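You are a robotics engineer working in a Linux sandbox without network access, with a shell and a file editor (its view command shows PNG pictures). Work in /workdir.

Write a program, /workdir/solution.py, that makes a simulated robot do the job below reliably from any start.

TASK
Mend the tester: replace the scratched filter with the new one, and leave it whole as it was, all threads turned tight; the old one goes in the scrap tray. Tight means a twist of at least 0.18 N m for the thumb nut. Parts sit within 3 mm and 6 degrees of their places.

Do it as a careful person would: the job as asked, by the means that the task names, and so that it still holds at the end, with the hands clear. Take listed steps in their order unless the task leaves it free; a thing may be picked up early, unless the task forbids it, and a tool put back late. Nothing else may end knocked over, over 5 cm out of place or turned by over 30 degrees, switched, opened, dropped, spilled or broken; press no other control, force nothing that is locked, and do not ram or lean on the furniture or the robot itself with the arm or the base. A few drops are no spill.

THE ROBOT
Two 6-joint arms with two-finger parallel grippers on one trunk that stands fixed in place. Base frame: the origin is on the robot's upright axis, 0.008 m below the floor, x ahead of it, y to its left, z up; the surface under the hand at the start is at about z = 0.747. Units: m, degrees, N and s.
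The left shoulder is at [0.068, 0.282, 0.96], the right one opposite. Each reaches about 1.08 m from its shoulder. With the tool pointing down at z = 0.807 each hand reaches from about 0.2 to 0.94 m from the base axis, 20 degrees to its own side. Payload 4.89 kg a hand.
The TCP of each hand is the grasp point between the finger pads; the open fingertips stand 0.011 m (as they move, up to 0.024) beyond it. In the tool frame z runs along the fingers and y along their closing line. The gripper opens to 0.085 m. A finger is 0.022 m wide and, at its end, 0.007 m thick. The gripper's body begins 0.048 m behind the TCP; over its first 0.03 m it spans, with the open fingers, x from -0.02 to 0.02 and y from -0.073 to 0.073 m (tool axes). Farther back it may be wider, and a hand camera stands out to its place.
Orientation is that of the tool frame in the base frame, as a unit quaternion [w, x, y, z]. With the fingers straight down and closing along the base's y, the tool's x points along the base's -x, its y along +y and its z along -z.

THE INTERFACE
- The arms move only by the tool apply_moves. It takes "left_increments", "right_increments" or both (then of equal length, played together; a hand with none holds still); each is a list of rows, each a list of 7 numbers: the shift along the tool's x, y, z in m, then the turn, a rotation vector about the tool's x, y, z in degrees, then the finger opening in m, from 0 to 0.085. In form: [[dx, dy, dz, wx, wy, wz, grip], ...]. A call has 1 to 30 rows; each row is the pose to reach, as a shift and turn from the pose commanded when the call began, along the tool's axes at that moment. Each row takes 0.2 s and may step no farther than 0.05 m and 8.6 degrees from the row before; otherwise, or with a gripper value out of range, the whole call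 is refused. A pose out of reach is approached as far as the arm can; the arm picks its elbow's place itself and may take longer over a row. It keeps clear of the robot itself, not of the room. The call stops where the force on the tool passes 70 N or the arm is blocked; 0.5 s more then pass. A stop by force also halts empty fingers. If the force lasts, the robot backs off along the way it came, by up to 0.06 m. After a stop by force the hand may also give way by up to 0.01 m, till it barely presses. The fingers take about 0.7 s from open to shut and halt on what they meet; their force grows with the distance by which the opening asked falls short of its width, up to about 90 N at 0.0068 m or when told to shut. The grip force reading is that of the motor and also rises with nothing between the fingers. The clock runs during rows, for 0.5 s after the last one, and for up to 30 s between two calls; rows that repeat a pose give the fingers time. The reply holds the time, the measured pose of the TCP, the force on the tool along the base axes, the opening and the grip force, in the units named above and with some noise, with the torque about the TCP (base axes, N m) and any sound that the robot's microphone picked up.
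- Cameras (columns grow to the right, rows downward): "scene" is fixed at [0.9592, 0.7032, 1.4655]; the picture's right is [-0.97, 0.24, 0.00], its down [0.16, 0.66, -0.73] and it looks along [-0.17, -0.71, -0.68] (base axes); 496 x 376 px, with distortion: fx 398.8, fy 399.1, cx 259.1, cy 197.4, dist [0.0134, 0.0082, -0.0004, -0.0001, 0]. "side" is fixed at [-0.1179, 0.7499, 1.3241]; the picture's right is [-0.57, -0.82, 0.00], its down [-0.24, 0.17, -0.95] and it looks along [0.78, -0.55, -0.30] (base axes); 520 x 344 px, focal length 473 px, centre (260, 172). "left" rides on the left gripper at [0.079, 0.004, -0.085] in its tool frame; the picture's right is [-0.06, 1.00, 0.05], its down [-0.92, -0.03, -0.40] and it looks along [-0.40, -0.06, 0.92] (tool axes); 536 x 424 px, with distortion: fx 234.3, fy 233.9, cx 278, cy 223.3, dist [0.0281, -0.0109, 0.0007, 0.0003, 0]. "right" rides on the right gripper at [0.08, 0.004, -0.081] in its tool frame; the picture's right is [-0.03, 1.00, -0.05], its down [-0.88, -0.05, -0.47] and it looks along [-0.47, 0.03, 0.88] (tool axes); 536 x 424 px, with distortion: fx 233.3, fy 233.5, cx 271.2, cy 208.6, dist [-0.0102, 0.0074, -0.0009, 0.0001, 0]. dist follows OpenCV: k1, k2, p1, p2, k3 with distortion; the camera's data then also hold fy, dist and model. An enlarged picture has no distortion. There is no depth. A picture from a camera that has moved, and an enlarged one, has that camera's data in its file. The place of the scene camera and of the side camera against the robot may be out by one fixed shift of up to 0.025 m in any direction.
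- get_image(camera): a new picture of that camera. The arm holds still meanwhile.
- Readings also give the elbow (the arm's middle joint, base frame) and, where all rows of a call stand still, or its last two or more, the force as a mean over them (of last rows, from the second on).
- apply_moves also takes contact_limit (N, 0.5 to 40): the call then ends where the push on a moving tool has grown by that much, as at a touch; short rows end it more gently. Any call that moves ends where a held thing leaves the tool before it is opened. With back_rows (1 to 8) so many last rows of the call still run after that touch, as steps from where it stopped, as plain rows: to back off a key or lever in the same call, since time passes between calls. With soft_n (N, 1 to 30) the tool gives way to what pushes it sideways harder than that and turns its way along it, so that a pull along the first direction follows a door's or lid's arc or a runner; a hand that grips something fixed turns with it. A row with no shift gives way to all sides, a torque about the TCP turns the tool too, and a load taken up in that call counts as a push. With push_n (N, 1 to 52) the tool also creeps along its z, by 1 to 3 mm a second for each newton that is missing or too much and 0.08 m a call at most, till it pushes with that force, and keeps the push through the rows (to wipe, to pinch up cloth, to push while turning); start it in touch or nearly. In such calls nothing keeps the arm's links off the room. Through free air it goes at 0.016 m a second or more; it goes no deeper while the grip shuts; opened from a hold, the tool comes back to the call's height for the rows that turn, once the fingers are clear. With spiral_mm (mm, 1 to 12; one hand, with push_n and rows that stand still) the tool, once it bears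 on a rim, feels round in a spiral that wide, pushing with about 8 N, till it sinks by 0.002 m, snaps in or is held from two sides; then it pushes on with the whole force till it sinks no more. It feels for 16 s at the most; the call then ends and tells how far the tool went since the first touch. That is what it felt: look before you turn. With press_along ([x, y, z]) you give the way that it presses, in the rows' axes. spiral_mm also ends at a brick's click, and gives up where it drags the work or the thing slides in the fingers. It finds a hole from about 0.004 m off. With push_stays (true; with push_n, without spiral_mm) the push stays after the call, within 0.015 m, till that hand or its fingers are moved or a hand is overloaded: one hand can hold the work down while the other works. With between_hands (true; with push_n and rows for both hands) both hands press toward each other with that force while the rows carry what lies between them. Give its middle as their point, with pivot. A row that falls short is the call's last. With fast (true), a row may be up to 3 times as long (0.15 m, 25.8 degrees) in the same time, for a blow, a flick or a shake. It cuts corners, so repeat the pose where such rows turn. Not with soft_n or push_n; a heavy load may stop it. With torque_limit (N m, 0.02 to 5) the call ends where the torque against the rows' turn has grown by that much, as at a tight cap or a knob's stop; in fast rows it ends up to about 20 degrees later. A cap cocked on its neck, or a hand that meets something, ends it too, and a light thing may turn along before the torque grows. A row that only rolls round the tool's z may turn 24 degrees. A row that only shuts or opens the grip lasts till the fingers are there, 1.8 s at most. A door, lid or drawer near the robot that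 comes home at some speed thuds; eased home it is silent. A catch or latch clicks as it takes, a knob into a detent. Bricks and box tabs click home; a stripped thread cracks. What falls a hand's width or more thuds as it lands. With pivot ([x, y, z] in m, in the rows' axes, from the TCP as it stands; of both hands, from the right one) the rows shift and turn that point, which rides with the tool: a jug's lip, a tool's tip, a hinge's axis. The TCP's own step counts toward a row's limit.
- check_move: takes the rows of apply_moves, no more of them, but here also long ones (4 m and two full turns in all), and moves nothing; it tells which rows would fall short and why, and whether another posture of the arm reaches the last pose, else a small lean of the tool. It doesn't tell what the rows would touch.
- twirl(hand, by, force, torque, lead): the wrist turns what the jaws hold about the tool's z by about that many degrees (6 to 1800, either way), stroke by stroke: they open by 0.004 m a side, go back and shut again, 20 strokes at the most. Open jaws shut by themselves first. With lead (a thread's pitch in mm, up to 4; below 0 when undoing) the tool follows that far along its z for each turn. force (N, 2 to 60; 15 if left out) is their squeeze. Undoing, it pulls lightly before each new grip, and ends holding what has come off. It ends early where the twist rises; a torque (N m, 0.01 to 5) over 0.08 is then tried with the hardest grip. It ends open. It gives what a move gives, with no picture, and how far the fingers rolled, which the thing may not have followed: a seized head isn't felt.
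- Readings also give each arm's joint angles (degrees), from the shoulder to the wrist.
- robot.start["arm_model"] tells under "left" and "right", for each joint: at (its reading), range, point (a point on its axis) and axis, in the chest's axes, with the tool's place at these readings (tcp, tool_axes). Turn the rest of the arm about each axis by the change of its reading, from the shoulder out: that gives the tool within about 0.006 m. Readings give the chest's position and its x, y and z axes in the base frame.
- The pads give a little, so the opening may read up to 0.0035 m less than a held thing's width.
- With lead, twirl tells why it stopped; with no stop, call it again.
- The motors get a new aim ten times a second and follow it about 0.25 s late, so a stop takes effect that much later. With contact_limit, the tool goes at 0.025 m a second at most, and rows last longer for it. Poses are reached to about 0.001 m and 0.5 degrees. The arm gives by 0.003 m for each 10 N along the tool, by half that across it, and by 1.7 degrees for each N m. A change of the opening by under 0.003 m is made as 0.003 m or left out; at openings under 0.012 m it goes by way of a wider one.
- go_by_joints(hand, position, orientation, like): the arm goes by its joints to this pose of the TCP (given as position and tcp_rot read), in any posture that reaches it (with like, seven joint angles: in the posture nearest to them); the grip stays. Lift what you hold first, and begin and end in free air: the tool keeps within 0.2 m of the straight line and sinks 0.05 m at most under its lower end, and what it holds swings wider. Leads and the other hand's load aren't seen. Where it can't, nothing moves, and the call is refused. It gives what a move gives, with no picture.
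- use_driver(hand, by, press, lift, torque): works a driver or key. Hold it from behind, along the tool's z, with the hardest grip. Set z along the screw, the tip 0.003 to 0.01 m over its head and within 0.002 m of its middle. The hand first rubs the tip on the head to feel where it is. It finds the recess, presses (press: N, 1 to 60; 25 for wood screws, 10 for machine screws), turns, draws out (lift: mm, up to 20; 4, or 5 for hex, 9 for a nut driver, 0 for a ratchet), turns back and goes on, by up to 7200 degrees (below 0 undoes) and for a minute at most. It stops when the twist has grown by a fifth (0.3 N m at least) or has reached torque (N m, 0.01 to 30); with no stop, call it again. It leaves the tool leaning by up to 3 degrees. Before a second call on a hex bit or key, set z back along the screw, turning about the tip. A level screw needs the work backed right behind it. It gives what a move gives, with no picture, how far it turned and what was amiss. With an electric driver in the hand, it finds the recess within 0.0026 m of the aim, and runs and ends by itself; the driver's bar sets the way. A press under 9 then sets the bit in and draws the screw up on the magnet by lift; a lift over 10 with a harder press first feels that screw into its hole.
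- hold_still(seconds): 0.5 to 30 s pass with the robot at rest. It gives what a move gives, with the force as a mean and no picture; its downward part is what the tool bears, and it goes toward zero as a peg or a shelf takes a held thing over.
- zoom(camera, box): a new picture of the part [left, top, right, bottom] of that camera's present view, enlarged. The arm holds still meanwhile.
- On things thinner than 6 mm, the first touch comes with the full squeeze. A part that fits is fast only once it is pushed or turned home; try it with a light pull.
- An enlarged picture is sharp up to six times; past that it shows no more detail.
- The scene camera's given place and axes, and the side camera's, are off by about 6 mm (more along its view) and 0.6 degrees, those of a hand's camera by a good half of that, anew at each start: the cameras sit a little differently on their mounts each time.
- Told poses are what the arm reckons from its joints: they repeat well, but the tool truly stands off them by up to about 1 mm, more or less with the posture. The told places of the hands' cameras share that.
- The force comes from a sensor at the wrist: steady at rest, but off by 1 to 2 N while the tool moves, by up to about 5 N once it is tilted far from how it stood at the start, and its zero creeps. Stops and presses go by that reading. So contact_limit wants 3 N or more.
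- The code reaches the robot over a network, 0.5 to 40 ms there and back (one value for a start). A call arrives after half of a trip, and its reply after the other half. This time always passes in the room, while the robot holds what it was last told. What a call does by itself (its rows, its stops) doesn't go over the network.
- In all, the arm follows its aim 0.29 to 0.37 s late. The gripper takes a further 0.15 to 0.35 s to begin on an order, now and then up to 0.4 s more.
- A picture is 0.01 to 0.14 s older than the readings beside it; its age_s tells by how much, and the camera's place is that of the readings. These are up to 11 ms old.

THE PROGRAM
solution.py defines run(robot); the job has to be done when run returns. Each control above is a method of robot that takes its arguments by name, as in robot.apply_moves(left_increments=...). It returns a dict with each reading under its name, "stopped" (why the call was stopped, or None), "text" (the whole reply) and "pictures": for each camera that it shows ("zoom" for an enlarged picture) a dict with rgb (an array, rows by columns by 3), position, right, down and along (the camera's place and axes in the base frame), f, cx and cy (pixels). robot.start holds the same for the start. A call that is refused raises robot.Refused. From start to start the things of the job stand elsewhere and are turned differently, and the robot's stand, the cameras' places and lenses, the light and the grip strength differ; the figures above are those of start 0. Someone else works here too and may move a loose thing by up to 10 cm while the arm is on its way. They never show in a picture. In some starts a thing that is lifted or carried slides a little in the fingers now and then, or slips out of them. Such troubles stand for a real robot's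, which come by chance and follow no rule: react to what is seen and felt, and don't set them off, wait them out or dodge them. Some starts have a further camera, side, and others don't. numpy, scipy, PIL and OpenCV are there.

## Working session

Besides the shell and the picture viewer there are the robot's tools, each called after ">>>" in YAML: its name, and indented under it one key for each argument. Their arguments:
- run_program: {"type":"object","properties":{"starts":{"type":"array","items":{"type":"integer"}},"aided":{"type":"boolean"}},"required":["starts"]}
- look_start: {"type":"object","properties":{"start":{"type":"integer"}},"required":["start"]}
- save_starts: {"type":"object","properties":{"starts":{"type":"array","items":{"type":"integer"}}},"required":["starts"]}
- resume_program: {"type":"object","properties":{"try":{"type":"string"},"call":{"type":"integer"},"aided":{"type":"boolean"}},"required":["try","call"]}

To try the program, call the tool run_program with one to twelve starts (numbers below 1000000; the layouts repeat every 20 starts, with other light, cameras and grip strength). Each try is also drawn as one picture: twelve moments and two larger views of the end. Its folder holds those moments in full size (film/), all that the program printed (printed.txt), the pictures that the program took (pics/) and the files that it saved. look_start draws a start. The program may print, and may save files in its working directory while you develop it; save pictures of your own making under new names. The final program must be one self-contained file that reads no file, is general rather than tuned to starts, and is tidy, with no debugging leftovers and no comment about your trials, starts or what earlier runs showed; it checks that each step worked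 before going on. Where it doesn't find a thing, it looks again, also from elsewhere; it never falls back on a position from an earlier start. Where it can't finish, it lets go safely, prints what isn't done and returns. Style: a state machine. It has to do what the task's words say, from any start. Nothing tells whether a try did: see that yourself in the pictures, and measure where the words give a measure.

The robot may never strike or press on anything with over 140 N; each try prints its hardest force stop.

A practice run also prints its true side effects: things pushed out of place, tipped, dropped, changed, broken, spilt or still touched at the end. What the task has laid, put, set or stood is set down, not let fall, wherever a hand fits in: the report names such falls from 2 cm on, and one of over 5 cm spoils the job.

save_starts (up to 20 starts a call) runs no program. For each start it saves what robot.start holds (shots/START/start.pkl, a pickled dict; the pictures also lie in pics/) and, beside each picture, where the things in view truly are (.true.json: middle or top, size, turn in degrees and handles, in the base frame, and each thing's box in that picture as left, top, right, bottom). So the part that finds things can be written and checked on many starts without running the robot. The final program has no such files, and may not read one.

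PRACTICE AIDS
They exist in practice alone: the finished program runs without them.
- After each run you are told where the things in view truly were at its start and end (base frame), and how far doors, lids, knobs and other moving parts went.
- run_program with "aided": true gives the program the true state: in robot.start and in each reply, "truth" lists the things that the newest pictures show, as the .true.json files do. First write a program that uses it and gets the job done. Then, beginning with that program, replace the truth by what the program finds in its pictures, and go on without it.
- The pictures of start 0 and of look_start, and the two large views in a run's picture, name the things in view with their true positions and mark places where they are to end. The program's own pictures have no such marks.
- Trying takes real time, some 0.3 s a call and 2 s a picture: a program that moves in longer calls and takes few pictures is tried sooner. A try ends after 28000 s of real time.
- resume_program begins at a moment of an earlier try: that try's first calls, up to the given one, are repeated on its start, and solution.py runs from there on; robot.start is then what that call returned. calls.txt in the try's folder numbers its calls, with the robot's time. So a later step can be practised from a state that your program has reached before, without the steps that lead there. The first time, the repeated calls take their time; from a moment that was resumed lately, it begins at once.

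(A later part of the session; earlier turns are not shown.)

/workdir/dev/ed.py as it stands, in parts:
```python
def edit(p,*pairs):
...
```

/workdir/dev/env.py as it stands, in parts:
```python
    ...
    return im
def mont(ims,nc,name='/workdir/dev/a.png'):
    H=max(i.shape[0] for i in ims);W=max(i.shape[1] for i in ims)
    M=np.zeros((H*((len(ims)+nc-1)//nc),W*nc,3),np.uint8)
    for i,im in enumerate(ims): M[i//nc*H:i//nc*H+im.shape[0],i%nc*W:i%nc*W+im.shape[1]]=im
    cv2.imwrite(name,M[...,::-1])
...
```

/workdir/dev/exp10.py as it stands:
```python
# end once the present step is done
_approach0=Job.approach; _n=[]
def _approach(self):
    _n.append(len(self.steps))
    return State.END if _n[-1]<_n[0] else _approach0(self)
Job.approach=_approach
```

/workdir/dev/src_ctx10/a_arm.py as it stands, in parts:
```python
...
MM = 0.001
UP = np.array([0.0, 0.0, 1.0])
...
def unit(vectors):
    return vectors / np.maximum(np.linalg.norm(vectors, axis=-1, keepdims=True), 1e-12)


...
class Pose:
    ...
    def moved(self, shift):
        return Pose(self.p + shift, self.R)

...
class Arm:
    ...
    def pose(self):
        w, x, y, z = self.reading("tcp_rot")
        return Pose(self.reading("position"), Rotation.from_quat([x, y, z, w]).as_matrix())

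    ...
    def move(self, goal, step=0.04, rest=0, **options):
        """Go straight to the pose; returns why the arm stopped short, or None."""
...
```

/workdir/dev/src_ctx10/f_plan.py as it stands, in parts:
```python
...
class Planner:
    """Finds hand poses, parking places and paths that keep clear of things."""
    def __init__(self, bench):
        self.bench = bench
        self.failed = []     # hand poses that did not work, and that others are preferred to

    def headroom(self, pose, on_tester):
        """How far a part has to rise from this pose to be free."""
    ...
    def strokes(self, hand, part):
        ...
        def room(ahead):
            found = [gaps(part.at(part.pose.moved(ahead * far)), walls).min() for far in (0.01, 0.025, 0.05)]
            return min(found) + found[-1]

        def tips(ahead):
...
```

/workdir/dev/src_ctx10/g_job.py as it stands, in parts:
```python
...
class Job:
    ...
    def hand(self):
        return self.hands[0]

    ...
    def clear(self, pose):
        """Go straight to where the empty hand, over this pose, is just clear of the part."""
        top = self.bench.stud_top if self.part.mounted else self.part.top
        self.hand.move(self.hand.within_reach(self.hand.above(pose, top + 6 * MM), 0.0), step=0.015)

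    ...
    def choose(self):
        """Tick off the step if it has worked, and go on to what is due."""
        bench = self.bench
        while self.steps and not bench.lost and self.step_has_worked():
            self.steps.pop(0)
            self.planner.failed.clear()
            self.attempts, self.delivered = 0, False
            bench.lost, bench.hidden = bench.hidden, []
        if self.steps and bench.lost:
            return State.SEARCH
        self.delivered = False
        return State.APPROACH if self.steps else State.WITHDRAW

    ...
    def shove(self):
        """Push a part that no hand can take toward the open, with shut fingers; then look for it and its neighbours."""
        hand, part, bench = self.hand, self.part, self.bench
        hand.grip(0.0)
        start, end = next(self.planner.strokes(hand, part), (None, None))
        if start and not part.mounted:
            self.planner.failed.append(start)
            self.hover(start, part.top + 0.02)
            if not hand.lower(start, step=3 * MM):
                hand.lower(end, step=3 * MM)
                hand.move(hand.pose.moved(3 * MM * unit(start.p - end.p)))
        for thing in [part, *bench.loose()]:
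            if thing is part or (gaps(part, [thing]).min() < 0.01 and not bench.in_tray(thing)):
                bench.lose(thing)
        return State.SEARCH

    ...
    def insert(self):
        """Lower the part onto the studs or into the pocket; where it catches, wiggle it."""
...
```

```bash
cd /workdir && python - <<'E'
import sys; sys.path.insert(0,'/workdir/dev')
from ed import edit
edit('src/f_plan.py',
("""        self.failed = []     # hand poses that did not work, and that others are preferred to
""","""        self.failed = []     # hand poses that did not work, and that others are preferred to
        self.shoved = UP     # the way that the part was last pushed, which the next push should not undo
"""),
("""            return min(found) + found[-1]
""","""            return min(found) + found[-1] + 0.03 * min(ahead @ self.shoved, 0)
"""))
edit('src/g_job.py',
("""            self.planner.failed.clear()
            self.attempts, self.delivered = 0, False
""","""            self.planner, self.attempts, self.delivered = Planner(bench), 0, False
"""),
("""            self.planner.failed.append(start)
""","""            self.planner.failed.append(start)
            self.planner.shoved = unit(end.p - start.p)
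"""),
("hand.move(hand.pose.moved(3 * MM * unit(start.p - end.p)))","hand.move(hand.pose.moved(-3 * MM * self.planner.shoved))"))
E
grep -n "STATE SHOVE" runs/035_start186/log.txt; cat dev/env.py dev/hook.py
```

```text
3:STATE SHOVE stage plate @474
30:STATE SHOVE stage plate @496
59:STATE SHOVE stage plate @520
86:STATE SHOVE stage plate @542
115:STATE SHOVE stage plate @566
142:STATE SHOVE stage plate @588
import glob,pickle,sys,json,time,os
exec(compile(''.join(open(f).read() for f in sorted(glob.glob('/workdir/src/[a-z]_*.py'))),'ALL','exec'))
open('/workdir/ALL','w').write(''.join(open(f).read() for f in sorted(glob.glob('/workdir/src/[a-z]_*.py'))))
np.set_printoptions(suppress=True,linewidth=200,precision=4)
def note(*a): print(*a)
def load(run):
    out=[]
    with open(f'/workdir/runs/{run}/rec.pkl','rb') as f:
        while True:
            try: n,kw,o=pickle.load(f)
            except Exception: break
            out.append((n,kw,o))
    return out
def pic(o,c=None):
    p=dict(o['pictures'][c] if c else list(o['pictures'].values())[0])
    if p['rgb'].ndim<3: p['rgb']=cv2.imdecode(p['rgb'],1)
    return p
def toolpose(o,h):
    w,x,y,z=o[h+'_tcp_rot']; return Pose(o[h+'_position'],Rotation.from_quat([x,y,z,w]).as_matrix())
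def draw(view,bodies,others=(),k=2,gamma=0.7,cols=[(255,0,255),(0,255,255),(255,255,0),(255,80,0)]):
    im=cv2.resize((255*(view.rgb/255)**gamma).astype(np.uint8),None,fx=k,fy=k,interpolation=cv2.INTER_CUBIC)
    for i,b in enumerate(bodies):
        P,_=view.edges_of(b,[x for x in list(bodies)+list(others)+view.near if x is not b])
        for u,v in (view.project(b.place(P))+0.5)*k-0.5: cv2.circle(im,(int(round(u*16)),int(round(v*16))),10 if k>1 else 1,cols[i%len(cols)],-1,cv2.LINE_AA if k>1 else 8,4)
    return im
def mont(ims,nc,name='/workdir/dev/a.png'):
    H=max(i.shape[0] for i in ims);W=max(i.shape[1] for i in ims)
    M=np.zeros((H*((len(ims)+nc-1)//nc),W*nc,3),np.uint8)
    for i,im in enumerate(ims): M[i//nc*H:i//nc*H+im.shape[0],i%nc*W:i%nc*W+im.shape[1]]=im
    cv2.imwrite(name,M[...,::-1])
def layout(n):
    T={}
    for f in glob.glob(f'/workdir/shots/{n%20}/pics/*.true.json')+glob.glob(f'/workdir/shots/{n%20+20}/pics/*.true.json'):
        for t in json.load(open(f))['things']: T.setdefault(t['name'],t)
    return T
def startviews(n):
    s=pickle.load(open(f'/workdir/shots/{n}/start.pkl','rb'))
    return [View(s['pictures'][h],None,[Body('hand',Shape(hand_shape(85).solids[:-1]),toolpose(s,h),skin=-2)]) for h in('left','right')]
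import io
class Run:
    def __init__(s,name):
        s.name=name; s.L=load(name); s.calls={}; R={}
        first=sorted(glob.glob('/workdir/runs/*_'+name.split('_')[1]+'/rec.pkl'))
        s.start=[o for o in (pickle.load(open(f,'rb'))[2] for f in first) if 'arm_model' in o and o['clock']==0][-1]; R=dict(s.start)
        for n,kw,o in s.L:
            R={**R,**o}; s.calls[o['n']]=(n,kw,R)
        s.S=[]
        with open(f'/workdir/runs/{name}/snap.pkl','rb') as f:
            while True:
                try: s.S.append(pickle.load(f))
                except Exception: break
    def job(s,n,before=False):
        e=([x for x in s.S if x[0]<n][-1:] if before else [x for x in s.S if x[0]>=n][:1]) or s.S[-1:]
        class R: start=s.calls[n][2]
        link=Link(R)
        class U(pickle.Unpickler):
            def persistent_load(_,p): return link if p[0]=='link' else None if p[0]=='view' else globals()[p[1]]
        j=U(io.BytesIO(e[0][2])).load()
        for h in j.hands:
            h.first_view=View(pic(s.start,h.side))
            if h.load: h.load.pose=h.pose@h.hold
        return j
    def view(s,n,job=None):
        _,kw,o=s.calls[n]; j=job or s.job(n)
        return [h for h in j.hands if h.side==kw['camera']][0].view(pic(o))
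    def pics(s): return [n for n,c in s.calls.items() if c[0] in('zoom','get_image')]
    def show(s,n,k=1,over=True,before=False):
        j=s.job(n,before); v=s.view(n,j); im=draw(v,j.bench.things()+[j.bench.board] if over and j.bench else [],k=k)
        cv2.putText(im,f'{s.name} #{n}',(4,14),0,0.45,(255,255,0)); return im

# ======== development wrapper ========
import pickle as _pk, time as _tm, traceback as _tb, io as _io, base64 as _b64, zlib as _z
np.set_printoptions(suppress=True,linewidth=250,precision=4,legacy='1.25')
_LOG=open('log.txt','w'); _SNAP=open('snap.pkl','wb')
class _P(_pk.Pickler):
    def persistent_id(s,o):
        if isinstance(o,Link): return ('link',)
        if isinstance(o,View): return ('view',)
        if isinstance(o,type) and globals().get(o.__name__) is o: return ('g',o.__name__)
        if isinstance(o,Shape):
            for k,v in globals().items():
                if v is o: return ('g',k)
def _restore(data,link):
    class U(_pk.Unpickler):
        def persistent_load(s,p): return link if p[0]=='link' else None if p[0]=='view' else globals()[p[1]]
    return U(_io.BytesIO(data)).load()
def _brief(x):
    if isinstance(x,list) and x and isinstance(x[0],dict): return [(t.get('centre',t.get('top')),t.get('yaw'),t.get('tilt')) for t in x]
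    return x
def note(*a):
    if a[0]=='STATE':
        job=a[-1]; b=_io.BytesIO(); _P(b).dump(job); _pk.dump((REC.n,a[1],b.getvalue()),_SNAP); _SNAP.flush(); a=a[:-1]+(f'@{REC.n}',)
        if REC.truth and job.part and a[1] in('GRASP','CHOOSE','RECOVER','SET_DOWN','INSERT'):
            ts=REC.things(job.part.name)
            if ts:
                t=min(ts,key=lambda t:norm(job.part.middle-t['centre'])); a+=('err',((job.part.middle-t['centre'])*1e3).round(1),'tilt',t['tilt'])
    print(*map(_brief,a),file=_LOG,flush=True)
class _Rec:
    def __init__(s,robot):
        s._r=robot; s.start=robot.start; s.Refused=robot.Refused; s.n=0; s.truth=robot.start.get('truth')
        s.f=open('rec.pkl','wb'); s._dump('start',{},robot.start); s.t0=_tm.time()
    def _dump(s,name,kw,o):
        o=dict(o); o['n']=s.n; o.pop('text',None)
        if 'pictures' in o: o['pictures']={c:{**p,'rgb':cv2.imencode('.jpg',np.ascontiguousarray(p['rgb']),[cv2.IMWRITE_JPEG_QUALITY,96,cv2.IMWRITE_JPEG_SAMPLING_FACTOR,cv2.IMWRITE_JPEG_SAMPLING_FACTOR_444])[1]} for c,p in o['pictures'].items()}
        _pk.dump((name,kw,o),s.f); s.f.flush()
    def things(s,name): return [t for t in (s.truth or []) if t['name']==name]
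    def __getattr__(s,name):
        def f(**kw):
            if s.n>1400 or _tm.time()-s.t0>9000: raise RuntimeError('dev cap')
            try: o=getattr(s._r,name)(**kw)
            except s.Refused as e:
                s.n+=1; note('   REFUSED',name,e); s._dump(name,kw,{'refused':str(e)}); raise
            s.n+=1; s._dump(name,kw,o)
            if o.get('truth'): s.truth=o['truth']
            if name in('zoom','get_image'): note(f'   #{s.n} {name}',*kw.values()); return o
            h=kw.get('hand') or ('left' if 'left_increments' in kw else 'right')
            rows=kw.get(h+'_increments',[[0]*7]); r=rows[-1]
            ex={k:v for k,v in o.items() if not k.startswith(('left','right','chest','stopped ')) and k not in('text','pictures','truth','clock') and v is not None}
            note(f"   #{s.n} t={o['clock']} {h[0]} n={len(rows)} [{r[0]*1e3:.1f} {r[1]*1e3:.1f} {r[2]*1e3:.1f}|{r[3]:.0f} {r[4]:.0f} {r[5]:.0f}|{r[6]*1e3:.1f}]",
                 *[f'{k[:4]}={v}' for k,v in kw.items() if 'incr' not in k],'%.1f %.1f %.1f'%tuple(np.array(o[h+'_position'])*1e3),'F',*o.get(h+'_mean force',o[h+'_contact_force']),'Tz',o[h+'_ft_torque'][2],'w',round(o[h+'_width']*1e3,1),o[h+'_gripper_force'],'j',round(o[h+'_joint angles'][6]),*[f'{k}:{str(v)[11:18]+str(v)[29:75] if k=="stopped" else str(v)[:60]}' for k,v in ex.items()])
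            return o
        return f
_run=run
def run(robot):
    global REC
    REC=_Rec(robot)
    try:
        if 'RESUME' in globals():
            n,state,data,start=_pk.loads(_z.decompress(_b64.b64decode(RESUME))); REC.n=n
            for p in start['pictures'].values(): p['rgb']=cv2.imdecode(p['rgb'],1)
            REC.start={**start,**robot.start,'pictures':start['pictures']}; link=Link(REC); job=_restore(data,link)
            for h in job.hands: h.first_view=View(start['pictures'][h.side])
            fresh=Job(REC)
            for k,v in vars(fresh).items(): vars(job).setdefault(k,v)
            job.link=link
            if 'experiment' in globals(): experiment(job)
            else: job.run(State[state])
        else: _run(REC)
    except Exception:
        note(_tb.format_exc()); print(_tb.format_exc()[-600:])
    note('real time',round(_tm.time()-REC.t0),'cpu',round(_tm.process_time()))
```

```bash
cd /workdir && cat src/b_shapes.py
```

```text
# ---------------------------------------------------------------- shapes

@dataclass
class Solid:
    """An upright box (half sizes a, b) or, without b, a cylinder of radius a; in mm."""
    paint: str
    z0: float
    z1: float
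    a: float
    b: float = None
    x: float = 0.0
    y: float = 0.0
    chamfer: float = 0.0

    def outline(self, spacing, fewest=28):
        """Points round the footprint and their outward normals."""
        if self.b is None:
            angles = np.linspace(0, 2 * np.pi, max(fewest, int(9 * self.a / spacing)), endpoint=False)
            normals = np.c_[np.cos(angles), np.sin(angles)]
            return normals * self.a + [self.x, self.y], normals
        points, normals = [], []
        for normal, length in (((1, 0), self.b), ((-1, 0), self.b), ((0, 1), self.a), ((0, -1), self.a)):
            count = max(2, int(2 * length / spacing))
            along = (2 * np.arange(count) + 1) / count - 1
            points.append((normal + np.outer(along, normal[::-1])) * [self.a, self.b])
            normals.append(np.tile(normal, (count, 1)))
        return np.vstack(points) + [self.x, self.y], np.vstack(normals).astype(float)

    @cached_property
    def hull(self):
        """Points all over the outside, to measure clearances with."""
        ring, _ = self.outline(max(9.0, self.a / 10) if self.b else 18.0, 16)
        if self.b:
            ring = np.vstack([ring, [(self.x + i * self.a, self.y + k * self.b) for i in (-1, 1) for k in (-1, 1)]])
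        return np.vstack([lifted(ring, z) for z in np.linspace(self.z0, self.z1, 2 + int((self.z1 - self.z0) / 20))])

    @cached_property
    def cores(self):
        """Plain solids that block the sight as this one does."""
        cut = self.chamfer
        return [replace(self, z0=self.z0 + cut, z1=self.z1 - cut), replace(self, a=self.a - 1.6 * cut)] if cut else [self]

    def beside(self, points):
        """Signed distance from the footprint."""
        x, y = points[..., 0] - self.x, points[..., 1] - self.y
        if self.b is None:
            return np.hypot(x, y) - self.a
        return corner_distance(np.abs(x) - self.a, np.abs(y) - self.b)

    def distance(self, points):
        return corner_distance(self.beside(points), np.maximum(self.z0 - points[..., 2], points[..., 2] - self.z1))

    def crossing(self, eye, rays, skin):
        """Where the rays enter and leave the solid, as shares of their length."""
        enter, leave = np.zeros(len(rays)), np.ones(len(rays))
        slabs = [(2, self.z0, self.z1)]
        if self.b is None:
            offset = eye[:2] - [self.x, self.y]
            square = np.maximum((rays[:, :2] ** 2).sum(1), 1e-9)
            middle = -(rays[:, :2] @ offset) / square
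            half = np.sqrt(np.maximum(middle ** 2 - (offset @ offset - (self.a - skin) ** 2) / square, 0))
            enter, leave = np.maximum(enter, middle - half), np.minimum(leave, middle + half)
        else:
            slabs += [(0, self.x - self.a, self.x + self.a), (1, self.y - self.b, self.y + self.b)]
        for axis, low, high in slabs:
            along = np.where(np.abs(rays[:, axis]) < 1e-9, 1e-9, rays[:, axis])
            one, two = (low + skin - eye[axis]) / along, (high - skin - eye[axis]) / along
            enter, leave = np.maximum(enter, np.minimum(one, two)), np.minimum(leave, np.maximum(one, two))
        return enter, leave


def corner_distance(one, two):
    return np.hypot(np.maximum(one, 0), np.maximum(two, 0)) + np.minimum(np.maximum(one, two), 0)


def lifted(points, z):
    return np.c_[points, np.full(len(points), float(z))]


class Shape:
    """Solids less holes, with points along its edges and on its faces."""

    def __init__(self, solids, holes=(), spacing=2.0, rough=0.15, growth=0.0):
        self.solids, self.holes = list(solids), list(holes)
        self.spacing, self.rough = spacing, rough     # between its edge points; by which its true edges may be off
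        self.growth = growth                          # by what share its size may differ, unless it is of the kit
        self.round = all(solid.b is None for solid in self.solids)
        self.height = max(solid.z1 for solid in self.solids)
        self.reversible = all(solid.z0 + solid.z1 == self.height for solid in self.solids)
        self.slop = (2.5 if self.round else 5) * MM                 # how coarsely it may be looked for,
        self.yaws = [0] if self.round else np.arange(-90, 90, 5)    # and in which turns

    def distance(self, points):
        return np.min([solid.distance(points) for solid in self.solids], axis=0)

    def contains(self, points):
        inside = self.distance(points) < 0
        for hole in self.holes:
            inside &= hole.distance(points) > 0
        return inside

    @cached_property
    def rims(self):
        """The level edges: points, tangents, and the way from each to the foot of its wall."""
        points, tangents, walls = [], [], []
        for solid in self.solids + self.holes:
            outline, normals = solid.outline(self.spacing)
            for z, inward in ((solid.z0, UP), (solid.z1, -UP)):
                ring, out = lifted(outline, z), lifted(normals, 0)
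                filled = sum(self.contains(ring + 0.2 * (i * out + k * UP)).astype(int) for i in (-1, 1) for k in (-1, 1))
                edge = filled % 2 == 1
                points.append(ring[edge] + inward * solid.chamfer)
                tangents.append(np.cross(UP, out)[edge])
                walls.append(np.tile(UP * (solid.z0 - z), (edge.sum(), 1)))
        return np.vstack(points), np.vstack(tangents), np.vstack(walls)

    def edges(self, eye):
        """Points and tangents: the rims, the upright edges, and the cylinders' outlines as the eye sees them."""
        rims, tangents, _ = self.rims
        points = [rims]
        for solid in self.solids:
            offset = eye[:2] - [solid.x, solid.y]
            if solid.b is not None:
                feet = [(i * solid.a, k * solid.b) for i in (-1, 1) for k in (-1, 1)]
            elif norm(offset) > 1.5 * solid.a:
                spread = np.degrees(np.arccos(solid.a / norm(offset)))
                feet = [heading(bearing(offset) + side * spread)[:2] * solid.a for side in (-1, 1)]
            else:
                continue
            heights = np.arange(solid.z0 + 1.5, solid.z1 - 1.4, self.spacing)
            points += [np.outer(heights, UP) + [solid.x + x, solid.y + y, 0] for x, y in feet]
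        points = np.vstack(points)
        return points, np.vstack([tangents, np.tile(UP, (len(points) - len(rims), 1))])

    @cached_property
    def faces(self):
        """Points on the faces, away from their edges, and the paint of each."""
        points, paints = [], []
        for solid in self.solids:
            outline, _ = solid.outline(3 * self.spacing, 4)
            middle = np.array([solid.x, solid.y])
            rings = [lifted(middle + (outline - middle) * share, z) for share in (0.3, 0.6, 0.9) for z in (solid.z0, solid.z1)]
            rings += [lifted(outline, z) for z in np.arange(solid.z0 + 3, solid.z1 - 2, 10)]
            found = np.vstack(rings)
            for hole in self.holes:
                found = found[(hole.beside(found) > 1.0) | (found[:, 2] < hole.z0) | (found[:, 2] > hole.z1)]
            points.append(found)
            paints += [solid.paint] * len(found)
        return np.vstack(points), np.array(paints)

    @cached_property
    def hull(self):
        return np.vstack([solid.hull for solid in self.solids])

    def hides(self, eye, points, skin):
        rays = points - eye
        hidden = np.zeros(len(points), bool)
        for core in (core for solid in self.solids for core in solid.cores):
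            enter, leave = core.crossing(eye, rays, skin)
            hit = leave > enter
            for hole in self.holes if hit.any() else ():
                hit &= np.maximum(*(hole.distance(eye + rays * t[:, None]) for t in (enter, leave))) > max(skin, 0)
            hidden |= hit
        return hidden


@dataclass(eq=False)
class Body:
    """A thing in the room: a shape, placed and scaled."""
    name: str
    shape: Shape
    pose: Pose
    scale: float = 1.0
    skin: float = 0.12     # how deep, in mm, a ray may graze it and still pass

    @property
    def mm(self):
        return self.scale * MM

    @property
    def middle(self):
        return self.place(UP * self.shape.height / 2)

    @property
    def hull(self):
        return self.place(self.shape.hull)

    @property
    def top(self):
        return self.hull[:, 2].max()

    @property
    def bottom(self):
        return self.hull[:, 2].min()

    def place(self, points):
        return self.pose(np.asarray(points, float) * self.mm)

    def local(self, points):
        return (points - self.pose.p) @ self.pose.R / self.mm

    def distance(self, points):
        return self.shape.distance(self.local(points)) * self.mm

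    def at(self, pose):
        return replace(self, pose=pose)

    def turned(self, R):
        """Turned about its middle."""
        return self.at(Pose(self.middle + R @ (self.pose.p - self.middle), R @ self.pose.R))

    def resting(self, spot, yaw=0.0, tilt=0.0, heel=0.0):
        """Tilted lengthwise or heeled sideways by so many degrees, with its middle above a spot on the ground."""
        body = self.at(level(spot)).turned(turn(UP * yaw) @ turn([heel, tilt, 0]))
        return body.at(body.pose.raised(spot[2] - body.bottom))

    def offset(self, other):
        """How far it is shifted, and how far turned, against the other."""
        return norm(self.middle - other.middle), norm(turn_vector(self.pose.R.T @ other.pose.R))

    def reversed(self):
        return self.turned(turn(self.pose.R[:, 1] * 180))

    def twins(self):
        """The poses that cannot be told from its own, leaving out those that stand it on its head."""
        ends = [self, self.reversed()] if self.shape.reversible and self.pose.tilt > 60 else [self]
        return [end.pose @ level((0, 0, 0), yaw) for end in ends for yaw in (range(0, 360, 15) if self.shape.round else (0,))]

    def plain_pose(self):
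        """Of the poses that look alike, the upright one with its y axis level; a tilt too small to measure is dropped."""
        body = self.reversed() if self.shape.reversible and self.pose.tilt > 90 else self
        axis, tilt = body.pose.R[:, 2], body.pose.tilt
        if abs(wrap(tilt, 90)) < (3.5 if self.shape.round else 1.0):
            tilt -= wrap(tilt, 90)
        R = turn(UP * bearing(axis)) @ turn([0, tilt, 0])
        return body.turned(R @ body.pose.R.T if self.shape.round else turn(swing(axis, R[:, 2]))).pose


def gaps(mover, obstacles):
    """The distances from a body to each solid of the obstacles."""
    hull, found = mover.hull, []
    for obstacle in obstacles:
        points = obstacle.local(hull)
        for solid in obstacle.shape.solids:
            gap = solid.distance(points).min() * obstacle.mm
            if gap < 0.03 and solid.a < 100:
                gap = min(gap, mover.distance(obstacle.place(solid.hull)).min())
            found.append(gap)
    return np.array(found)


# The kit's proportions, in mm for studs 120 mm apart; its true size is measured at each start.
STUD, STUD_TOP, EYEPIECE_RIM = 60.0, 128.0, 22.7
BLOCK_TOP, POCKET_FLOOR, STAGE_SEAT, TUBE_SEAT, BRIDGE_SEAT, NUT_SEAT = 36.0, 32.3, 44.6, 52.7, 108.0, 116.0
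BOARD_THICKNESS, RAIL_HEIGHT, TRAY_FLOOR = 11.0, 10.0, 4.0
MAT_LENGTH, MAT_WIDTH, RAILS = 356.5, 126.5, (-187.0, -277.0)


def at_studs(solid):
    return [replace(solid, x=x) for x in (-STUD, STUD)]


BASE = Shape([Solid("white", 0, BLOCK_TOP, 80, 45), *at_studs(Solid("metal", BLOCK_TOP, STAGE_SEAT, 9)),
              *at_studs(Solid("metal", STAGE_SEAT, STUD_TOP, 4, chamfer=1))],
             [Solid("", POCKET_FLOOR, BLOCK_TOP, 26.5)], spacing=2.5)
NEW_FILTER, OLD_FILTER = (Shape([Solid("black", 0, 12, 26, chamfer=1), Solid(glass, 4, 8, 20.9)],
                                [Solid("", 8.1, 12, 21.1), Solid("", 0, 3.9, 21.1)]) for glass in ("black", "brass"))
STAGE = Shape([Solid("blue", 0, 8, 75, 28)], [Solid("", 0, 8, 21.2), *at_studs(Solid("", 0, 8, 5))], spacing=2.5)
TUBE = Shape([Solid("metal", 0, 55, 9)], [Solid("", 0, 55, 5)], spacing=1.5)
BRIDGE = Shape([Solid("black", 0, 8, 75, 28), Solid("metal", 8, 20, 25)],
               [Solid("", 0, 20, 20.4), *at_studs(Solid("", 0, 8, 5))], spacing=2.5)
NUT = Shape([Solid("brass", 4.8, 15, 13.5), Solid("brass", 0, 4.8, 8)], [Solid("", 0, 15, 4.2)], spacing=1.5)
TRAY = Shape([Solid("red", 0, TRAY_FLOOR, 47.5, 47.5),
              *(Solid("red", TRAY_FLOOR, 21, 1.5, 47.5, x=side) for side in (-46, 46)),
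              *(Solid("red", TRAY_FLOOR, 21, 44.5, 1.5, y=side) for side in (-46, 46))], spacing=4.0, rough=1.3, growth=0.03)
MAT = Shape([Solid("green", -BOARD_THICKNESS, 0, MAT_LENGTH, MAT_WIDTH)], spacing=8.0, rough=1.0)
BOARD = Shape([*MAT.solids,
               *(Solid("white", 0, RAIL_HEIGHT, 5, 95, x=x, y=-4) for x in RAILS),
               *(Solid("white", 0, 15, 3.7, x=x, y=-81) for x in (-40, 40))], spacing=8.0, rough=1.0)
TABLE = Shape([Solid("", -30, -BOARD_THICKNESS, 900, 900)])
LEAFLET = Shape([Solid("", 0, 320, MAT_LENGTH, 20, y=20)])


def toppled(shape):
    """The stances in which a fallen part comes to rest on level ground; a nut can also lie on its collar and its rim."""
    if shape is NUT:
        return [(0, 180), *product(range(0, 360, 20), (41, 90))]
    return [(yaw, 90) for yaw in range(0, 180, 10)] if shape.round else [(0, 180)] * (shape is BRIDGE)


def propped(shape):
    """The stances in which a fallen part may lean on something."""
    if shape.round:
        return list(product(range(0, 360, 15), (25, 45, 65)))
    return [(0, -15), (0, 15), *((0, 0, side * heel) for side in (-1, 1) for heel in (40, 65, 90, 115))]


@lru_cache(maxsize=None)
def hand_shape(opening, camera=True):
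    """The gripper with its camera and wrist in the tool's frame, for an opening in mm."""
    tip, half = fingertip(opening * MM) / MM, opening / 2

    def pair(z0, z1, a, inner, outer):
        return [Solid("", z0, z1, a, (outer - inner) / 2, y=side * (outer + inner) / 2) for side in (-1, 1)]

    return Shape([*pair(tip - 38, tip, 11, half, half + 7.5),
                  *pair(tip - 38, tip - 5, 8, half + 7.5, half + 15),
                  *pair(tip - 60, tip - 36, 19.5, half - 6, half + 32),
                  Solid("", -95, -58, 19.5, max(63.0, half + 31)),
                  *pair(-58, tip - 60, 19.5, max(half - 22, 4), max(56.0, half + 32)),
                  Solid("", -290, -86, 42),
                  Solid("", -165, -100, 14, 24, x=-52),
                  *[Solid("", -130, -86, 34, 24, x=74), Solid("", -290, -100, 52)] * camera])
```

```bash
cd /workdir && echo "Planner.shoved=UP" >> dev/exp10.py && python dev/build.py resume=034_start186:474 exp=dev/exp10.py
```

```text
resume (474, 'CHOOSE')
2083 lines
```

>>> resume_program:
  try: "034_start186"
  call: 474
  aided: true

```text
start 186: the program ran to its end; ended at 1070 s after 72 calls; force stops 0; side effects: none; picture: runs/036_start186/film.png
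truly, at the start (base frame, m): tester base middle [0.705, -0.054, 0.822], turned -82.0 degrees; new filter middle [0.735, -0.257, 0.765], turned -41.0 degrees; stage plate middle [0.705, -0.054, 0.807], turned -82.0 degrees; eyepiece bridge middle [0.705, -0.054, 0.874], turned -82.0 degrees; spacer tube middle [0.697, 0.004, 0.838], turned -82.0 degrees; spacer tube middle [0.713, -0.112, 0.838], turned -82.0 degrees; thumb nut middle [0.697, 0.004, 0.88], turned -82.0 degrees; thumb nut middle [0.713, -0.112, 0.88], turned -82.0 degrees; scratched filter middle [0.705, -0.054, 0.796], turned -82.0 degrees; scrap top [0.662, -0.393, 0.763], turned 123.0 degrees; scrap tray middle [0.662, -0.393, 0.77], turned 123.0 degrees; teal cloth middle [0.577, -0.578, 0.772], its own corners [[0.582, -0.535, 0.754], [0.5, -0.525, 0.767], [0.565, -0.524, 0.802], [0.707, -0.615, 0.75]], 18% lying open
truly, at the end (base frame, m): tester base middle [0.703, -0.053, 0.822], turned -84.0 degrees; new filter middle [0.703, -0.053, 0.796], turned 26.0 degrees; stage plate middle [0.703, -0.053, 0.807], turned -84.0 degrees; eyepiece bridge middle [0.684, 0.126, 0.779], turned -99.0 degrees; spacer tube middle [0.577, -0.198, 0.786], turned -100.0 degrees; spacer tube middle [0.591, -0.106, 0.786], turned -84.0 degrees; thumb nut middle [0.653, -0.209, 0.767], turned 99.0 degrees; thumb nut middle [0.61, -0.016, 0.767], turned -171.0 degrees; scratched filter middle [0.664, -0.392, 0.769], turned -161.0 degrees; scrap top [0.662, -0.393, 0.763], turned 123.0 degrees; work board middle [0.696, -0.12, 0.761], turned -99.0 degrees; leaflet middle [0.974, -0.145, 0.881], turned -102.0 degrees; scrap tray middle [0.662, -0.393, 0.77], turned 123.0 degrees
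```

```bash
cd /workdir && grep -E "STATE|TROUBLE" runs/036_start186/log.txt | cut -c1-100; python dev/build.py resume=034_start196:407 exp=dev/exp10.py
```

```text
STATE CHOOSE stage plate @474 err [ 0.1 -0.9  0. ] tilt 180
STATE APPROACH stage plate @474
STATE SHOVE stage plate @474
STATE SEARCH stage plate @479
STATE CHOOSE stage plate @496 err [-0.  -0.6  0.1] tilt 180
STATE APPROACH stage plate @496
STATE SHOVE stage plate @496
STATE SEARCH stage plate @503
STATE CHOOSE stage plate @520 err [ 0.3 -1.1  0. ] tilt 180
STATE APPROACH stage plate @520
STATE GRASP stage plate @524 err [ 0.7 -1.3  0. ] tilt 180
STATE LIFT stage plate @529
STATE CARRY stage plate @530
STATE INSERT stage plate @535 err [ 0.  -0.8 -0.4] tilt 180
STATE RELEASE stage plate @541
STATE VERIFY stage plate @543
STATE CHOOSE stage plate @546 err [ 0.6 -0.1  0. ] tilt 180
STATE APPROACH spacer tube @546
resume (407, 'CHOOSE')
2083 lines
```

>>> resume_program:
  try: "034_start196"
  call: 407
  aided: true

```text
start 196: the program ran to its end; ended at 1055 s after 119 calls; force stops 0; side effects: pt worn was dropped, not set down; picture: runs/037_start196/film.png
truly, at the start (base frame, m): tester base middle [0.735, -0.027, 0.81], turned -140.0 degrees; new filter middle [0.738, -0.235, 0.753], turned -51.0 degrees; stage plate middle [0.735, -0.027, 0.796], turned -140.0 degrees; eyepiece bridge middle [0.735, -0.027, 0.864], turned -140.0 degrees; spacer tube middle [0.78, 0.012, 0.827], turned -140.0 degrees; spacer tube middle [0.689, -0.065, 0.827], turned -140.0 degrees; thumb nut middle [0.78, 0.012, 0.87], turned 3.0 degrees; thumb nut middle [0.689, -0.065, 0.872], turned -110.0 degrees; scratched filter middle [0.735, -0.027, 0.785], turned -140.0 degrees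; scrap top [0.633, -0.229, 0.751], turned 58.0 degrees; scrap tray middle [0.633, -0.229, 0.758], turned 58.0 degrees
truly, at the end (base frame, m): tester base middle [0.735, -0.027, 0.81], turned -140.0 degrees; new filter middle [0.734, -0.026, 0.786], turned -58.0 degrees; stage plate middle [0.837, 0.136, 0.761], turned -106.0 degrees; eyepiece bridge middle [0.743, 0.164, 0.767], turned -107.0 degrees; spacer tube middle [0.661, -0.135, 0.774], turned -99.0 degrees; spacer tube middle [0.602, -0.117, 0.774], turned -142.0 degrees; thumb nut middle [0.656, 0.048, 0.755], turned 5.0 degrees; thumb nut middle [0.771, -0.138, 0.755], turned 83.0 degrees; scratched filter middle [0.633, -0.23, 0.757], turned -178.0 degrees; scrap top [0.633, -0.23, 0.751], turned 58.0 degrees; work board middle [0.729, -0.069, 0.749], turned -106.0 degrees; scrap tray middle [0.633, -0.23, 0.758], turned 58.0 degrees; leaflet middle [0.992, -0.13, 0.869], turned -101.0 degrees
carry: stopped on the way: stopped in row 7 (right hand): the held thing left the tool; the commanded pose is now the measured one
```

```bash
cd /workdir && grep -E "STATE|TROUBLE" runs/037_start196/log.txt | cut -c1-100; python dev/build.py resume=034_start193:504 exp=dev/exp10.py
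```

```text
STATE CHOOSE new filter @407 err [-19.7  62.4 120.5] tilt 56
STATE SEARCH new filter @407
STATE CHOOSE new filter @465 err [ 0.8  0.5 -0.7] tilt 56
STATE APPROACH new filter @465
STATE GRASP new filter @469 err [-0.3  1.8 -0.7] tilt 56
STATE LIFT new filter @474
STATE CARRY new filter @475
TROUBLE stopped on the way: stopped in row 7 (right hand): the held thing left the tool; the command
STATE RECOVER new filter @477 err [-3.3 70.8  9.3] tilt 21
STATE CHOOSE new filter @480 err [ 13.7 -42.6  46.8] tilt 21
STATE SEARCH new filter @480
STATE CHOOSE new filter @498 err [ 1.1  0.9 -0.4] tilt 21
STATE APPROACH new filter @498
STATE CHOOSE new filter @501 err [ 1.8  0.7 -0.4] tilt 21
STATE APPROACH new filter @501
STATE GRASP new filter @504 err [ 2.   0.7 -0.4] tilt 21
STATE LIFT new filter @509
STATE CARRY new filter @510
STATE INSERT new filter @514 err [ 1.1 -0.1 -0.9] tilt 3
STATE RELEASE new filter @521
STATE VERIFY new filter @523
STATE CHOOSE new filter @526 err [ 0.7 -0.3 -1.3] tilt 2
STATE APPROACH stage plate @526
resume (504, 'CHOOSE')
2083 lines
```

>>> resume_program:
  try: "034_start193"
  call: 504
  aided: true

```text
start 193: the program ran to its end; ended at 999 s after 24 calls; force stops 0; side effects: none; picture: runs/038_start193/film.png
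truly, at the start (base frame, m): tester base middle [0.641, 0.283, 0.819], turned -75.0 degrees; new filter middle [0.676, 0.115, 0.764], turned -76.0 degrees; stage plate middle [0.641, 0.283, 0.805], turned -75.0 degrees; eyepiece bridge middle [0.641, 0.283, 0.87], turned -75.0 degrees; spacer tube middle [0.626, 0.338, 0.834], turned -75.0 degrees; spacer tube middle [0.655, 0.228, 0.834], turned -75.0 degrees; thumb nut middle [0.626, 0.338, 0.876], turned 134.0 degrees; thumb nut middle [0.655, 0.228, 0.875], turned -75.0 degrees; scratched filter middle [0.641, 0.283, 0.794], turned -75.0 degrees; scrap top [0.729, -0.011, 0.762], turned -51.0 degrees; scrap tray middle [0.729, -0.011, 0.769], turned -51.0 degrees; work board middle [0.648, 0.236, 0.76], turned -73.0 degrees; yellow t-shirt middle [0.605, 0.718, 0.78], its own corners (two of the hem, then the upper outer ends) [[0.591, 0.797, 0.749], [0.608, 0.726, 0.749], [0.513, 0.659, 0.749], [0.675, 0.782, 0.749]], the middle of its top edge [0.591, 0.633, 0.753], 21% lying open
truly, at the end (base frame, m): tester base middle [0.641, 0.283, 0.819], turned -75.0 degrees; new filter middle [0.641, 0.283, 0.795], turned -123.0 degrees; stage plate middle [0.641, 0.283, 0.805], turned -75.0 degrees; eyepiece bridge middle [0.534, 0.429, 0.777], turned -74.0 degrees; spacer tube middle [0.545, 0.204, 0.784], turned -53.0 degrees; spacer tube middle [0.729, 0.312, 0.784], turned -64.0 degrees; thumb nut middle [0.524, 0.291, 0.765], turned -176.0 degrees; thumb nut middle [0.578, 0.108, 0.765], turned -52.0 degrees; scratched filter middle [0.73, -0.014, 0.768], turned 44.0 degrees; scrap top [0.729, -0.011, 0.762], turned -51.0 degrees; work board middle [0.648, 0.236, 0.76], turned -73.0 degrees; leaflet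 middle [0.947, 0.221, 0.88], turned -84.0 degrees; scrap tray middle [0.729, -0.011, 0.769], turned -51.0 degrees; teal cloth middle [0.714, -0.353, 0.771], its own corners [[0.704, -0.311, 0.753], [0.623, -0.33, 0.766], [0.684, -0.306, 0.801], [0.848, -0.342, 0.749]], 18% lying open
```

```bash
cd /workdir && python dev/build.py final && grep -nE "REC|note\(|truth|open\(|pickle|start [0-9]|trial" solution.py; awk 'length>135{print FILENAME": "FNR": "length}' solution.py; python -m pyflakes solution.py 2>&1 | head; python - <<'E'
import ast,re,collections
s=open('/workdir/solution.py').read(); t=ast.parse(s)
words=collections.Counter(re.findall(r'[A-Za-z_]\w*',s))
names=set()
for n in ast.walk(t):
    if isinstance(n,(ast.FunctionDef,ast.ClassDef)): names.add(n.name)
    if isinstance(n,ast.Name) and isinstance(n.ctx,ast.Store): names.add(n.id)
    if isinstance(n,ast.Attribute) and isinstance(n.ctx,ast.Store): names.add(n.attr)
    if isinstance(n,ast.alias): names.add(n.asname or n.name)
print([n for n in names if words[n]<2 and words[n.upper()]<2])
for f in ast.walk(t):
    if isinstance(f,ast.FunctionDef):
        st={n.id for n in ast.walk(f) if isinstance(n,ast.Name) and isinstance(n.ctx,ast.Store)}|{a.arg for a in f.args.args}
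        ld={n.id for n in ast.walk(f) if isinstance(n,ast.Name) and isinstance(n.ctx,ast.Load)}
        if st-ld-{'_','self'}: print(f.name,st-ld)
print(max(map(len,s.splitlines())), len(re.findall(r'\n\n\n\n',s)))
E
cat src/c_vision.py
```

```text
1980 lines
1439:    RECOVER = auto()
1474:                state = State.END if state in (State.GIVE_UP, State.WITHDRAW) else State.RECOVER
1475:            self.attempts += state in (State.APPROACH, State.SEARCH, State.RECOVER)
python3.13: No module named pyflakes
['__matmul__', '__call__']
seek_tester {'score', '_'}
130 0


# ---------------------------------------------------------------- seeing

def ramp(values, low, high):
    return np.clip((values - low) / (high - low), 0, 1)


class View:
    """A picture without distortion, its camera, its edges and its paints."""

    BINS = 12

    def __init__(self, picture, mount=None, near=()):
        self.picture = picture
        self.near = list(near)     # the hand, where it was for this picture
        self.told = Pose(picture["position"], Rotation.from_matrix(
            np.column_stack([picture[axis] for axis in ("right", "down", "along")])).as_matrix())
        self.camera = self.told @ (mount or Pose())
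        self.f = float(picture["f"])
        self.centre = np.array([picture["cx"], picture["cy"]]) - 0.5
        rgb = np.ascontiguousarray(picture["rgb"]).astype(np.float32)
        if "dist" in picture:
            ideal = np.array([[self.f, 0, self.centre[0]], [0, self.f, self.centre[1]], [0, 0, 1]])
            real = ideal.copy()
            real[1, 1] = picture["fy"]
            maps = cv2.initUndistortRectifyMap(real, np.array(picture["dist"], float), None, ideal,
                                               rgb.shape[1::-1], cv2.CV_32FC1)
            rgb = cv2.remap(rgb, *maps, cv2.INTER_LINEAR, borderMode=cv2.BORDER_REPLICATE)
        self.rgb = rgb
        self.size = np.array(rgb.shape[1::-1])
        smooth = cv2.GaussianBlur(np.log(rgb + 25), (0, 0), 0.9)
        self.slopes = [cv2.Sobel(smooth, cv2.CV_32F, *order, scale=1 / 8) for order in ((1, 0), (0, 1))]
        self.widened = {}
        self.faint = max(2.6 * float(np.median(np.linalg.norm(self.slopes[0], axis=2))), 0.012)

    def project(self, points, camera=None):
        camera = camera or self.camera
        seen = (points - camera.p) @ camera.R
        return self.f * seen[..., :2] / np.maximum(seen[..., 2:], 0.01) + self.centre

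    def frames(self, pixels, margin=3):
        return np.all((pixels > margin) & (pixels < self.size - 1 - margin), axis=-1)

    def pixels_per_metre(self, point):
        return self.f / max((point - self.camera.p) @ self.camera.R[:, 2], 0.03)

    def shows(self, points, body, others):
        """Which points of the body are in the picture and not hidden."""
        shown = self.frames(self.project(points))
        for other, skin in [(body, 0.12), *((other, other.skin) for other in others)]:
            if other is not None and shown.any():
                shown[shown] = ~other.shape.hides(other.local(self.camera.p), other.local(points[shown]), skin)
        return shown

    def edges_of(self, body, others):
        """The body's edges that this view can show: points and tangents in the body's frame."""
        rims, _, walls = body.shape.rims
        points, tangents = body.shape.edges(body.local(self.camera.p))
        shown = self.shows(body.place(points), body, others)
        feet = body.place(rims + walls)
        wall = np.linalg.norm(self.project(feet) - self.project(body.place(rims)), axis=1)
        shown[:len(rims)] &= ~((wall > 0.01) & (wall < 4) & self.shows(feet, body, []))
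        return points[shown], tangents[shown]

    def without(self, bodies):
        """This view, less the edges that the bodies account for."""
        rest = View(self.picture, self.told.inverse() @ self.camera, self.near)
        kept = np.ones(self.rgb.shape[:2], np.uint8)
        for body in bodies:
            points, tangents = self.edges_of(body, [other for other in bodies if other is not body])
            ends = [self.project(body.place(points + side * body.shape.spacing * tangents)) for side in (-0.5, 0.5)]
            thickness = 2 + (1 + body.shape.rough) * MM * self.pixels_per_metre(body.middle)
            cv2.polylines(kept, list(np.rint(np.stack(ends, 1)).astype(np.int32)), False, 0, int(round(thickness)))
        rest.slopes = [slope * kept[..., None] for slope in rest.slopes]
        return rest

    def normals(self, points, tangents):
        along = unit(self.project(points + tangents * 0.1 * MM) - self.project(points))
        return along[..., ::-1] * [-1, 1]

    def crossings(self, pixels, normals, reach):
        """Edges met along each normal: their offsets, and their weights (zero where there is none)."""
        steps = np.arange(-reach - 1, reach + 2)
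        at = (pixels[:, None] + normals[:, None] * steps[:, None]).astype(np.float32)
        du, dv = (cv2.remap(slope, at[..., 0], at[..., 1], cv2.INTER_LINEAR) for slope in self.slopes)
        nu, nv = normals[:, 0, None, None], normals[:, 1, None, None]
        across, along = np.linalg.norm(du * nu + dv * nv, axis=2), np.linalg.norm(du * nv - dv * nu, axis=2)
        before, here, after = across[:, :-2], across[:, 1:-1], across[:, 2:]
        peak = (here > before) & (here >= after) & (here > self.faint) & (here > 1.7 * along[:, 1:-1])
        offsets = steps[1:-1] + np.clip(0.5 * (before - after) / np.minimum(before - 2 * here + after, -1e-9), -0.5, 0.5)
        return offsets, peak * here / (here + 3 * self.faint)

    @cached_property
    def edge_maps(self):
        """Edge strength from 0 to 1, for each direction of the normal."""
        du, dv = self.slopes
        uu, uv, vv = (du * du).sum(2), (du * dv).sum(2), (dv * dv).sum(2)
        strength = np.maximum(np.sqrt(np.hypot(uu - vv, 2 * uv)) - self.faint, 0)
        strength *= (strength / np.maximum(cv2.dilate(strength, np.ones((3, 3))), 1e-6)) ** 6
        angle = 0.5 * np.arctan2(2 * uv, uu - vv)
        return [(strength / (strength + 2 * self.faint) * np.cos(angle - np.pi * k / self.BINS) ** 16).astype(np.float32)
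                for k in range(self.BINS)]

    def near_edges(self, slop):
        """The edge maps, widened so that they forgive a miss of so many pixels."""
        slop = int(np.clip(round(slop), 1, 20))
        if slop not in self.widened:
            brush = cv2.getStructuringElement(cv2.MORPH_ELLIPSE, (2 * slop + 1,) * 2)
            self.widened[slop] = np.array([cv2.GaussianBlur(cv2.dilate(edges, brush), (0, 0), slop / 2)
                                           for edges in self.edge_maps], np.float16)
        return self.widened[slop]

    @cached_property
    def paints(self):
        """For each paint, how much each pixel looks like it, from 0 to 1."""
        red, green, blue = np.moveaxis(np.log(cv2.GaussianBlur(self.rgb, (0, 0), 1.2) + 8), 2, 0)
        warm, cool = red - green, blue - green
        light = (red + green + blue) / 3
        light = light - np.percentile(light, 75)
        grey = ramp(np.abs(warm), 0.32, 0.2) * ramp(np.abs(cool + 0.05), 0.5, 0.3)
        glint = 0.8 * ramp(np.exp(np.minimum(red, green)), 230, 250)
        return {"green": ramp(warm, 0.02, -0.12) * ramp(cool, -0.02, -0.12),
                "blue": ramp(blue - red, 0.2, 0.4) * ramp(cool, 0.0, 0.12),
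                "red": ramp(warm, 0.42, 0.65),
                "brass": np.maximum(ramp(cool, -0.2, -0.5) * ramp(warm, -0.2, -0.05) * ramp(warm, 0.75, 0.55), glint),
                "black": ramp(light, -0.1, -0.6) * ramp(np.abs(warm), 0.5, 0.3),
                "white": grey * ramp(light, -0.8, -0.2),
                "metal": 0.6 + 0.4 * grey}

    def lookup(self, image, pixels, *layer):
        u, v = np.moveaxis(np.clip(np.rint(pixels), 0, self.size - 1).astype(int), -1, 0)
        return image[(*layer, v, u)] * self.frames(pixels, 0)


@dataclass
class Match:
    """How well a body fits the pictures."""
    body: Body
    edges: float = 0.0     # share of its visible edges that the pictures show
    paint: float = 0.0     # share of its visible faces that have the right colour
    seen: float = 0.0      # share of its edges that nothing else hides

    @property
    def score(self):
        return self.edges * (0.5 + 0.5 * self.paint) * min(1.0, 0.4 + self.seen)

    @property
    def good(self):
        return self.edges > 0.42 and self.paint > max(0.3, 1 - self.edges) and self.seen > 0.2


def judge(body, views, others):
    hits, colours, free = [], [], 0
    for view in views:
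        blocking = others + view.near
        points, tangents = view.edges_of(body, blocking)
        rims = body.shape.rims[0]
        free = max(free, len(points) / max((~body.shape.hides(body.local(view.camera.p), rims, 0.12)).sum(), 1))
        if len(points):
            world = body.place(points)
            offsets, weights = view.crossings(view.project(world), view.normals(world, tangents @ body.pose.R.T), 3)
            within = 0.8 + body.shape.rough * MM * view.pixels_per_metre(body.middle)
            hits.append(((weights > 0) & (np.abs(offsets) < within)).any(1))
        faces, paints = body.shape.faces
        shown = view.shows(body.place(faces), body, blocking)
        colours += [view.lookup(view.paints[paint], view.project(body.place(faces[shown & (paints == paint)])))
                    for paint in set(paints[shown])]
    if not hits or not colours:
        return Match(body)
    return Match(body, float(np.concatenate(hits).mean()), float(np.concatenate(colours).mean()), min(float(free), 1.0))


def fit(build, spread, views, others, capture=1.5 * MM):
    """Fit a model to the edges in the pictures.

    build(x) gives the bodies and a correction of the cameras for the parameters x, which are
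    expected within spread of zero. Returns the best x.
    """
    axes = np.diag(spread)[np.flatnonzero(spread)]
    x = np.zeros(len(axes))
    for width in (capture, capture / 2, capture / 4, 0.0, 0.0):
        bodies, mount = build(x @ axes)
        nudged = [build(x @ axes + 1e-3 * axis) for axis in axes]
        rows = []
        for view in views:
            for i, body in enumerate(bodies):
                points, tangents = view.edges_of(body, bodies[:i] + bodies[i + 1:] + others + view.near)
                if not len(points):
                    continue
                pixels = view.project(body.place(points), view.camera @ mount)
                normals = view.normals(body.place(points), tangents @ body.pose.R.T)
                sigma = max(max(width, body.shape.rough * MM) * view.pixels_per_metre(body.middle), 0.9)
                slope = [((view.project(b[i].place(points), view.camera @ m) - pixels) * normals).sum(1) for b, m in nudged]
                rows.append((np.array(slope).T * 1e3, *view.crossings(pixels, normals, int(3 * sigma) + 2), sigma))
        step = np.zeros(len(x))
        for _ in range(6):
            normal, pull = np.eye(len(x)), -x
            for slope, offsets, weights, sigma in rows:
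                odds = weights * np.exp(-0.5 * ((offsets - (slope @ step)[:, None]) / sigma) ** 2)
                total = odds.sum(1)
                aim = (odds * offsets).sum(1) / np.maximum(total, 1e-12)
                weight = total / (total + 0.3) / (2 * sigma) ** 2
                normal = normal + slope.T @ (slope * weight[:, None])
                pull = pull + slope.T @ (aim * weight)
            step = np.linalg.solve(normal, pull)
        x = x + step
    return x @ axes


def nudge(body, x):
    """The body shifted by x[:3] and turned about its middle by x[3:6]."""
    return body.at(body.pose.moved(x[:3])).turned(turn(x[3:6]))


def refine(body, views, others, spread, capture=1.5 * MM):
    def changed(x):
        return replace(nudge(body, x), scale=body.scale + x[6])

    best = fit(lambda x: ([changed(x)], Pose()), [*spread, body.shape.growth], views, others, capture)
    return judge(changed(best), views, others)


def samples(bodies, eye, count):
    """Some of what the eye sees of the bodies: points on edges, their tangents, points on faces, their paints."""
    def seen(points):
        return ~np.any([body.shape.hides(body.local(eye), body.local(points), body.skin) for body in bodies], axis=0)

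    def thinned(most, points, values):
        points, values = np.concatenate(points), np.concatenate(values)
        picks = np.flatnonzero(seen(points))
        picks = picks[np.linspace(0, len(picks) - 1, min(most, len(picks))).astype(int)]
        return points[picks], values[picks]

    edges, faces = [], []
    for body in bodies:
        points, tangents = body.shape.edges(body.local(eye))
        edges.append((body.place(points), tangents @ body.pose.R.T))
        faces.append((body.place(body.shape.faces[0]), body.shape.faces[1]))
    return *thinned(count, *zip(*edges)), *thinned(count // 4, *zip(*faces))


def rate(bodies, views, shifts, yaws, slop, keep=4, count=100):
    """The likeliest placements of the bodies, shifted and turned as one: their scores and motions.

    Turned bodies are judged by what is seen of them from straight above.
    """
    origin = bodies[0].pose.p
    turns = np.array([turn(UP * yaw) for yaw in yaws])
    shift_of, turn_of = (grid.ravel() for grid in np.meshgrid(np.arange(len(shifts)), np.arange(len(yaws))))

    def placed(points, chosen):
        return ((points - origin) @ turns.transpose(0, 2, 1))[turn_of[chosen]] + (origin + shifts[shift_of[chosen]])[:, None]

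    sampled = [(view, *samples(bodies, view.camera.p if len(yaws) == 1 else origin + 5 * UP, count)) for view in views]
    colour = np.zeros(len(shift_of))
    for chunk in np.array_split(np.arange(len(colour)), 1 + len(colour) // 20000):
        for view, _, _, faces, paints in sampled:
            for paint in set(paints):
                pixels = view.project(placed(faces[paints == paint], chunk))
                colour[chunk] += view.lookup(view.paints[paint], pixels).sum(1) / len(paints)
    chosen = np.argsort(-colour)[:30000]
    score = 0.5 * colour[chosen]
    for view, edges, tangents, _, _ in sampled:
        maps = view.near_edges(slop * view.pixels_per_metre(origin + shifts.mean(0)))
        for chunk in np.array_split(np.arange(len(chosen)), 1 + len(chosen) // 4000):
            pixels = view.project(placed(edges, chosen[chunk]))
            along = view.project(placed(edges + tangents * MM, chosen[chunk])) - pixels
            layer = np.rint(np.arctan2(along[..., 0], -along[..., 1]) / np.pi * View.BINS).astype(int) % View.BINS
            score[chunk] += view.lookup(maps, pixels, layer).mean(1)
    found = []
    while len(found) < keep and score.max() > 0:
        best = chosen[np.argmax(score)]
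        R = turns[turn_of[best]]
        found.append((score.max(), Pose(origin + shifts[shift_of[best]] - R @ origin, R)))
        close = np.linalg.norm(shifts[shift_of[chosen]] - shifts[shift_of[best]], axis=1) < 5 * slop
        score[close & (np.abs(wrap(np.array(yaws)[turn_of[chosen]] - yaws[turn_of[best]])) < 15)] = 0
    return found


def disc(radius, step):
    """A grid of level shifts within a radius."""
    ticks = np.arange(-int(radius / step), int(radius / step) + 1) * step
    return np.array([(x, y, 0) for x in ticks for y in ticks if np.hypot(x, y) <= radius])
```

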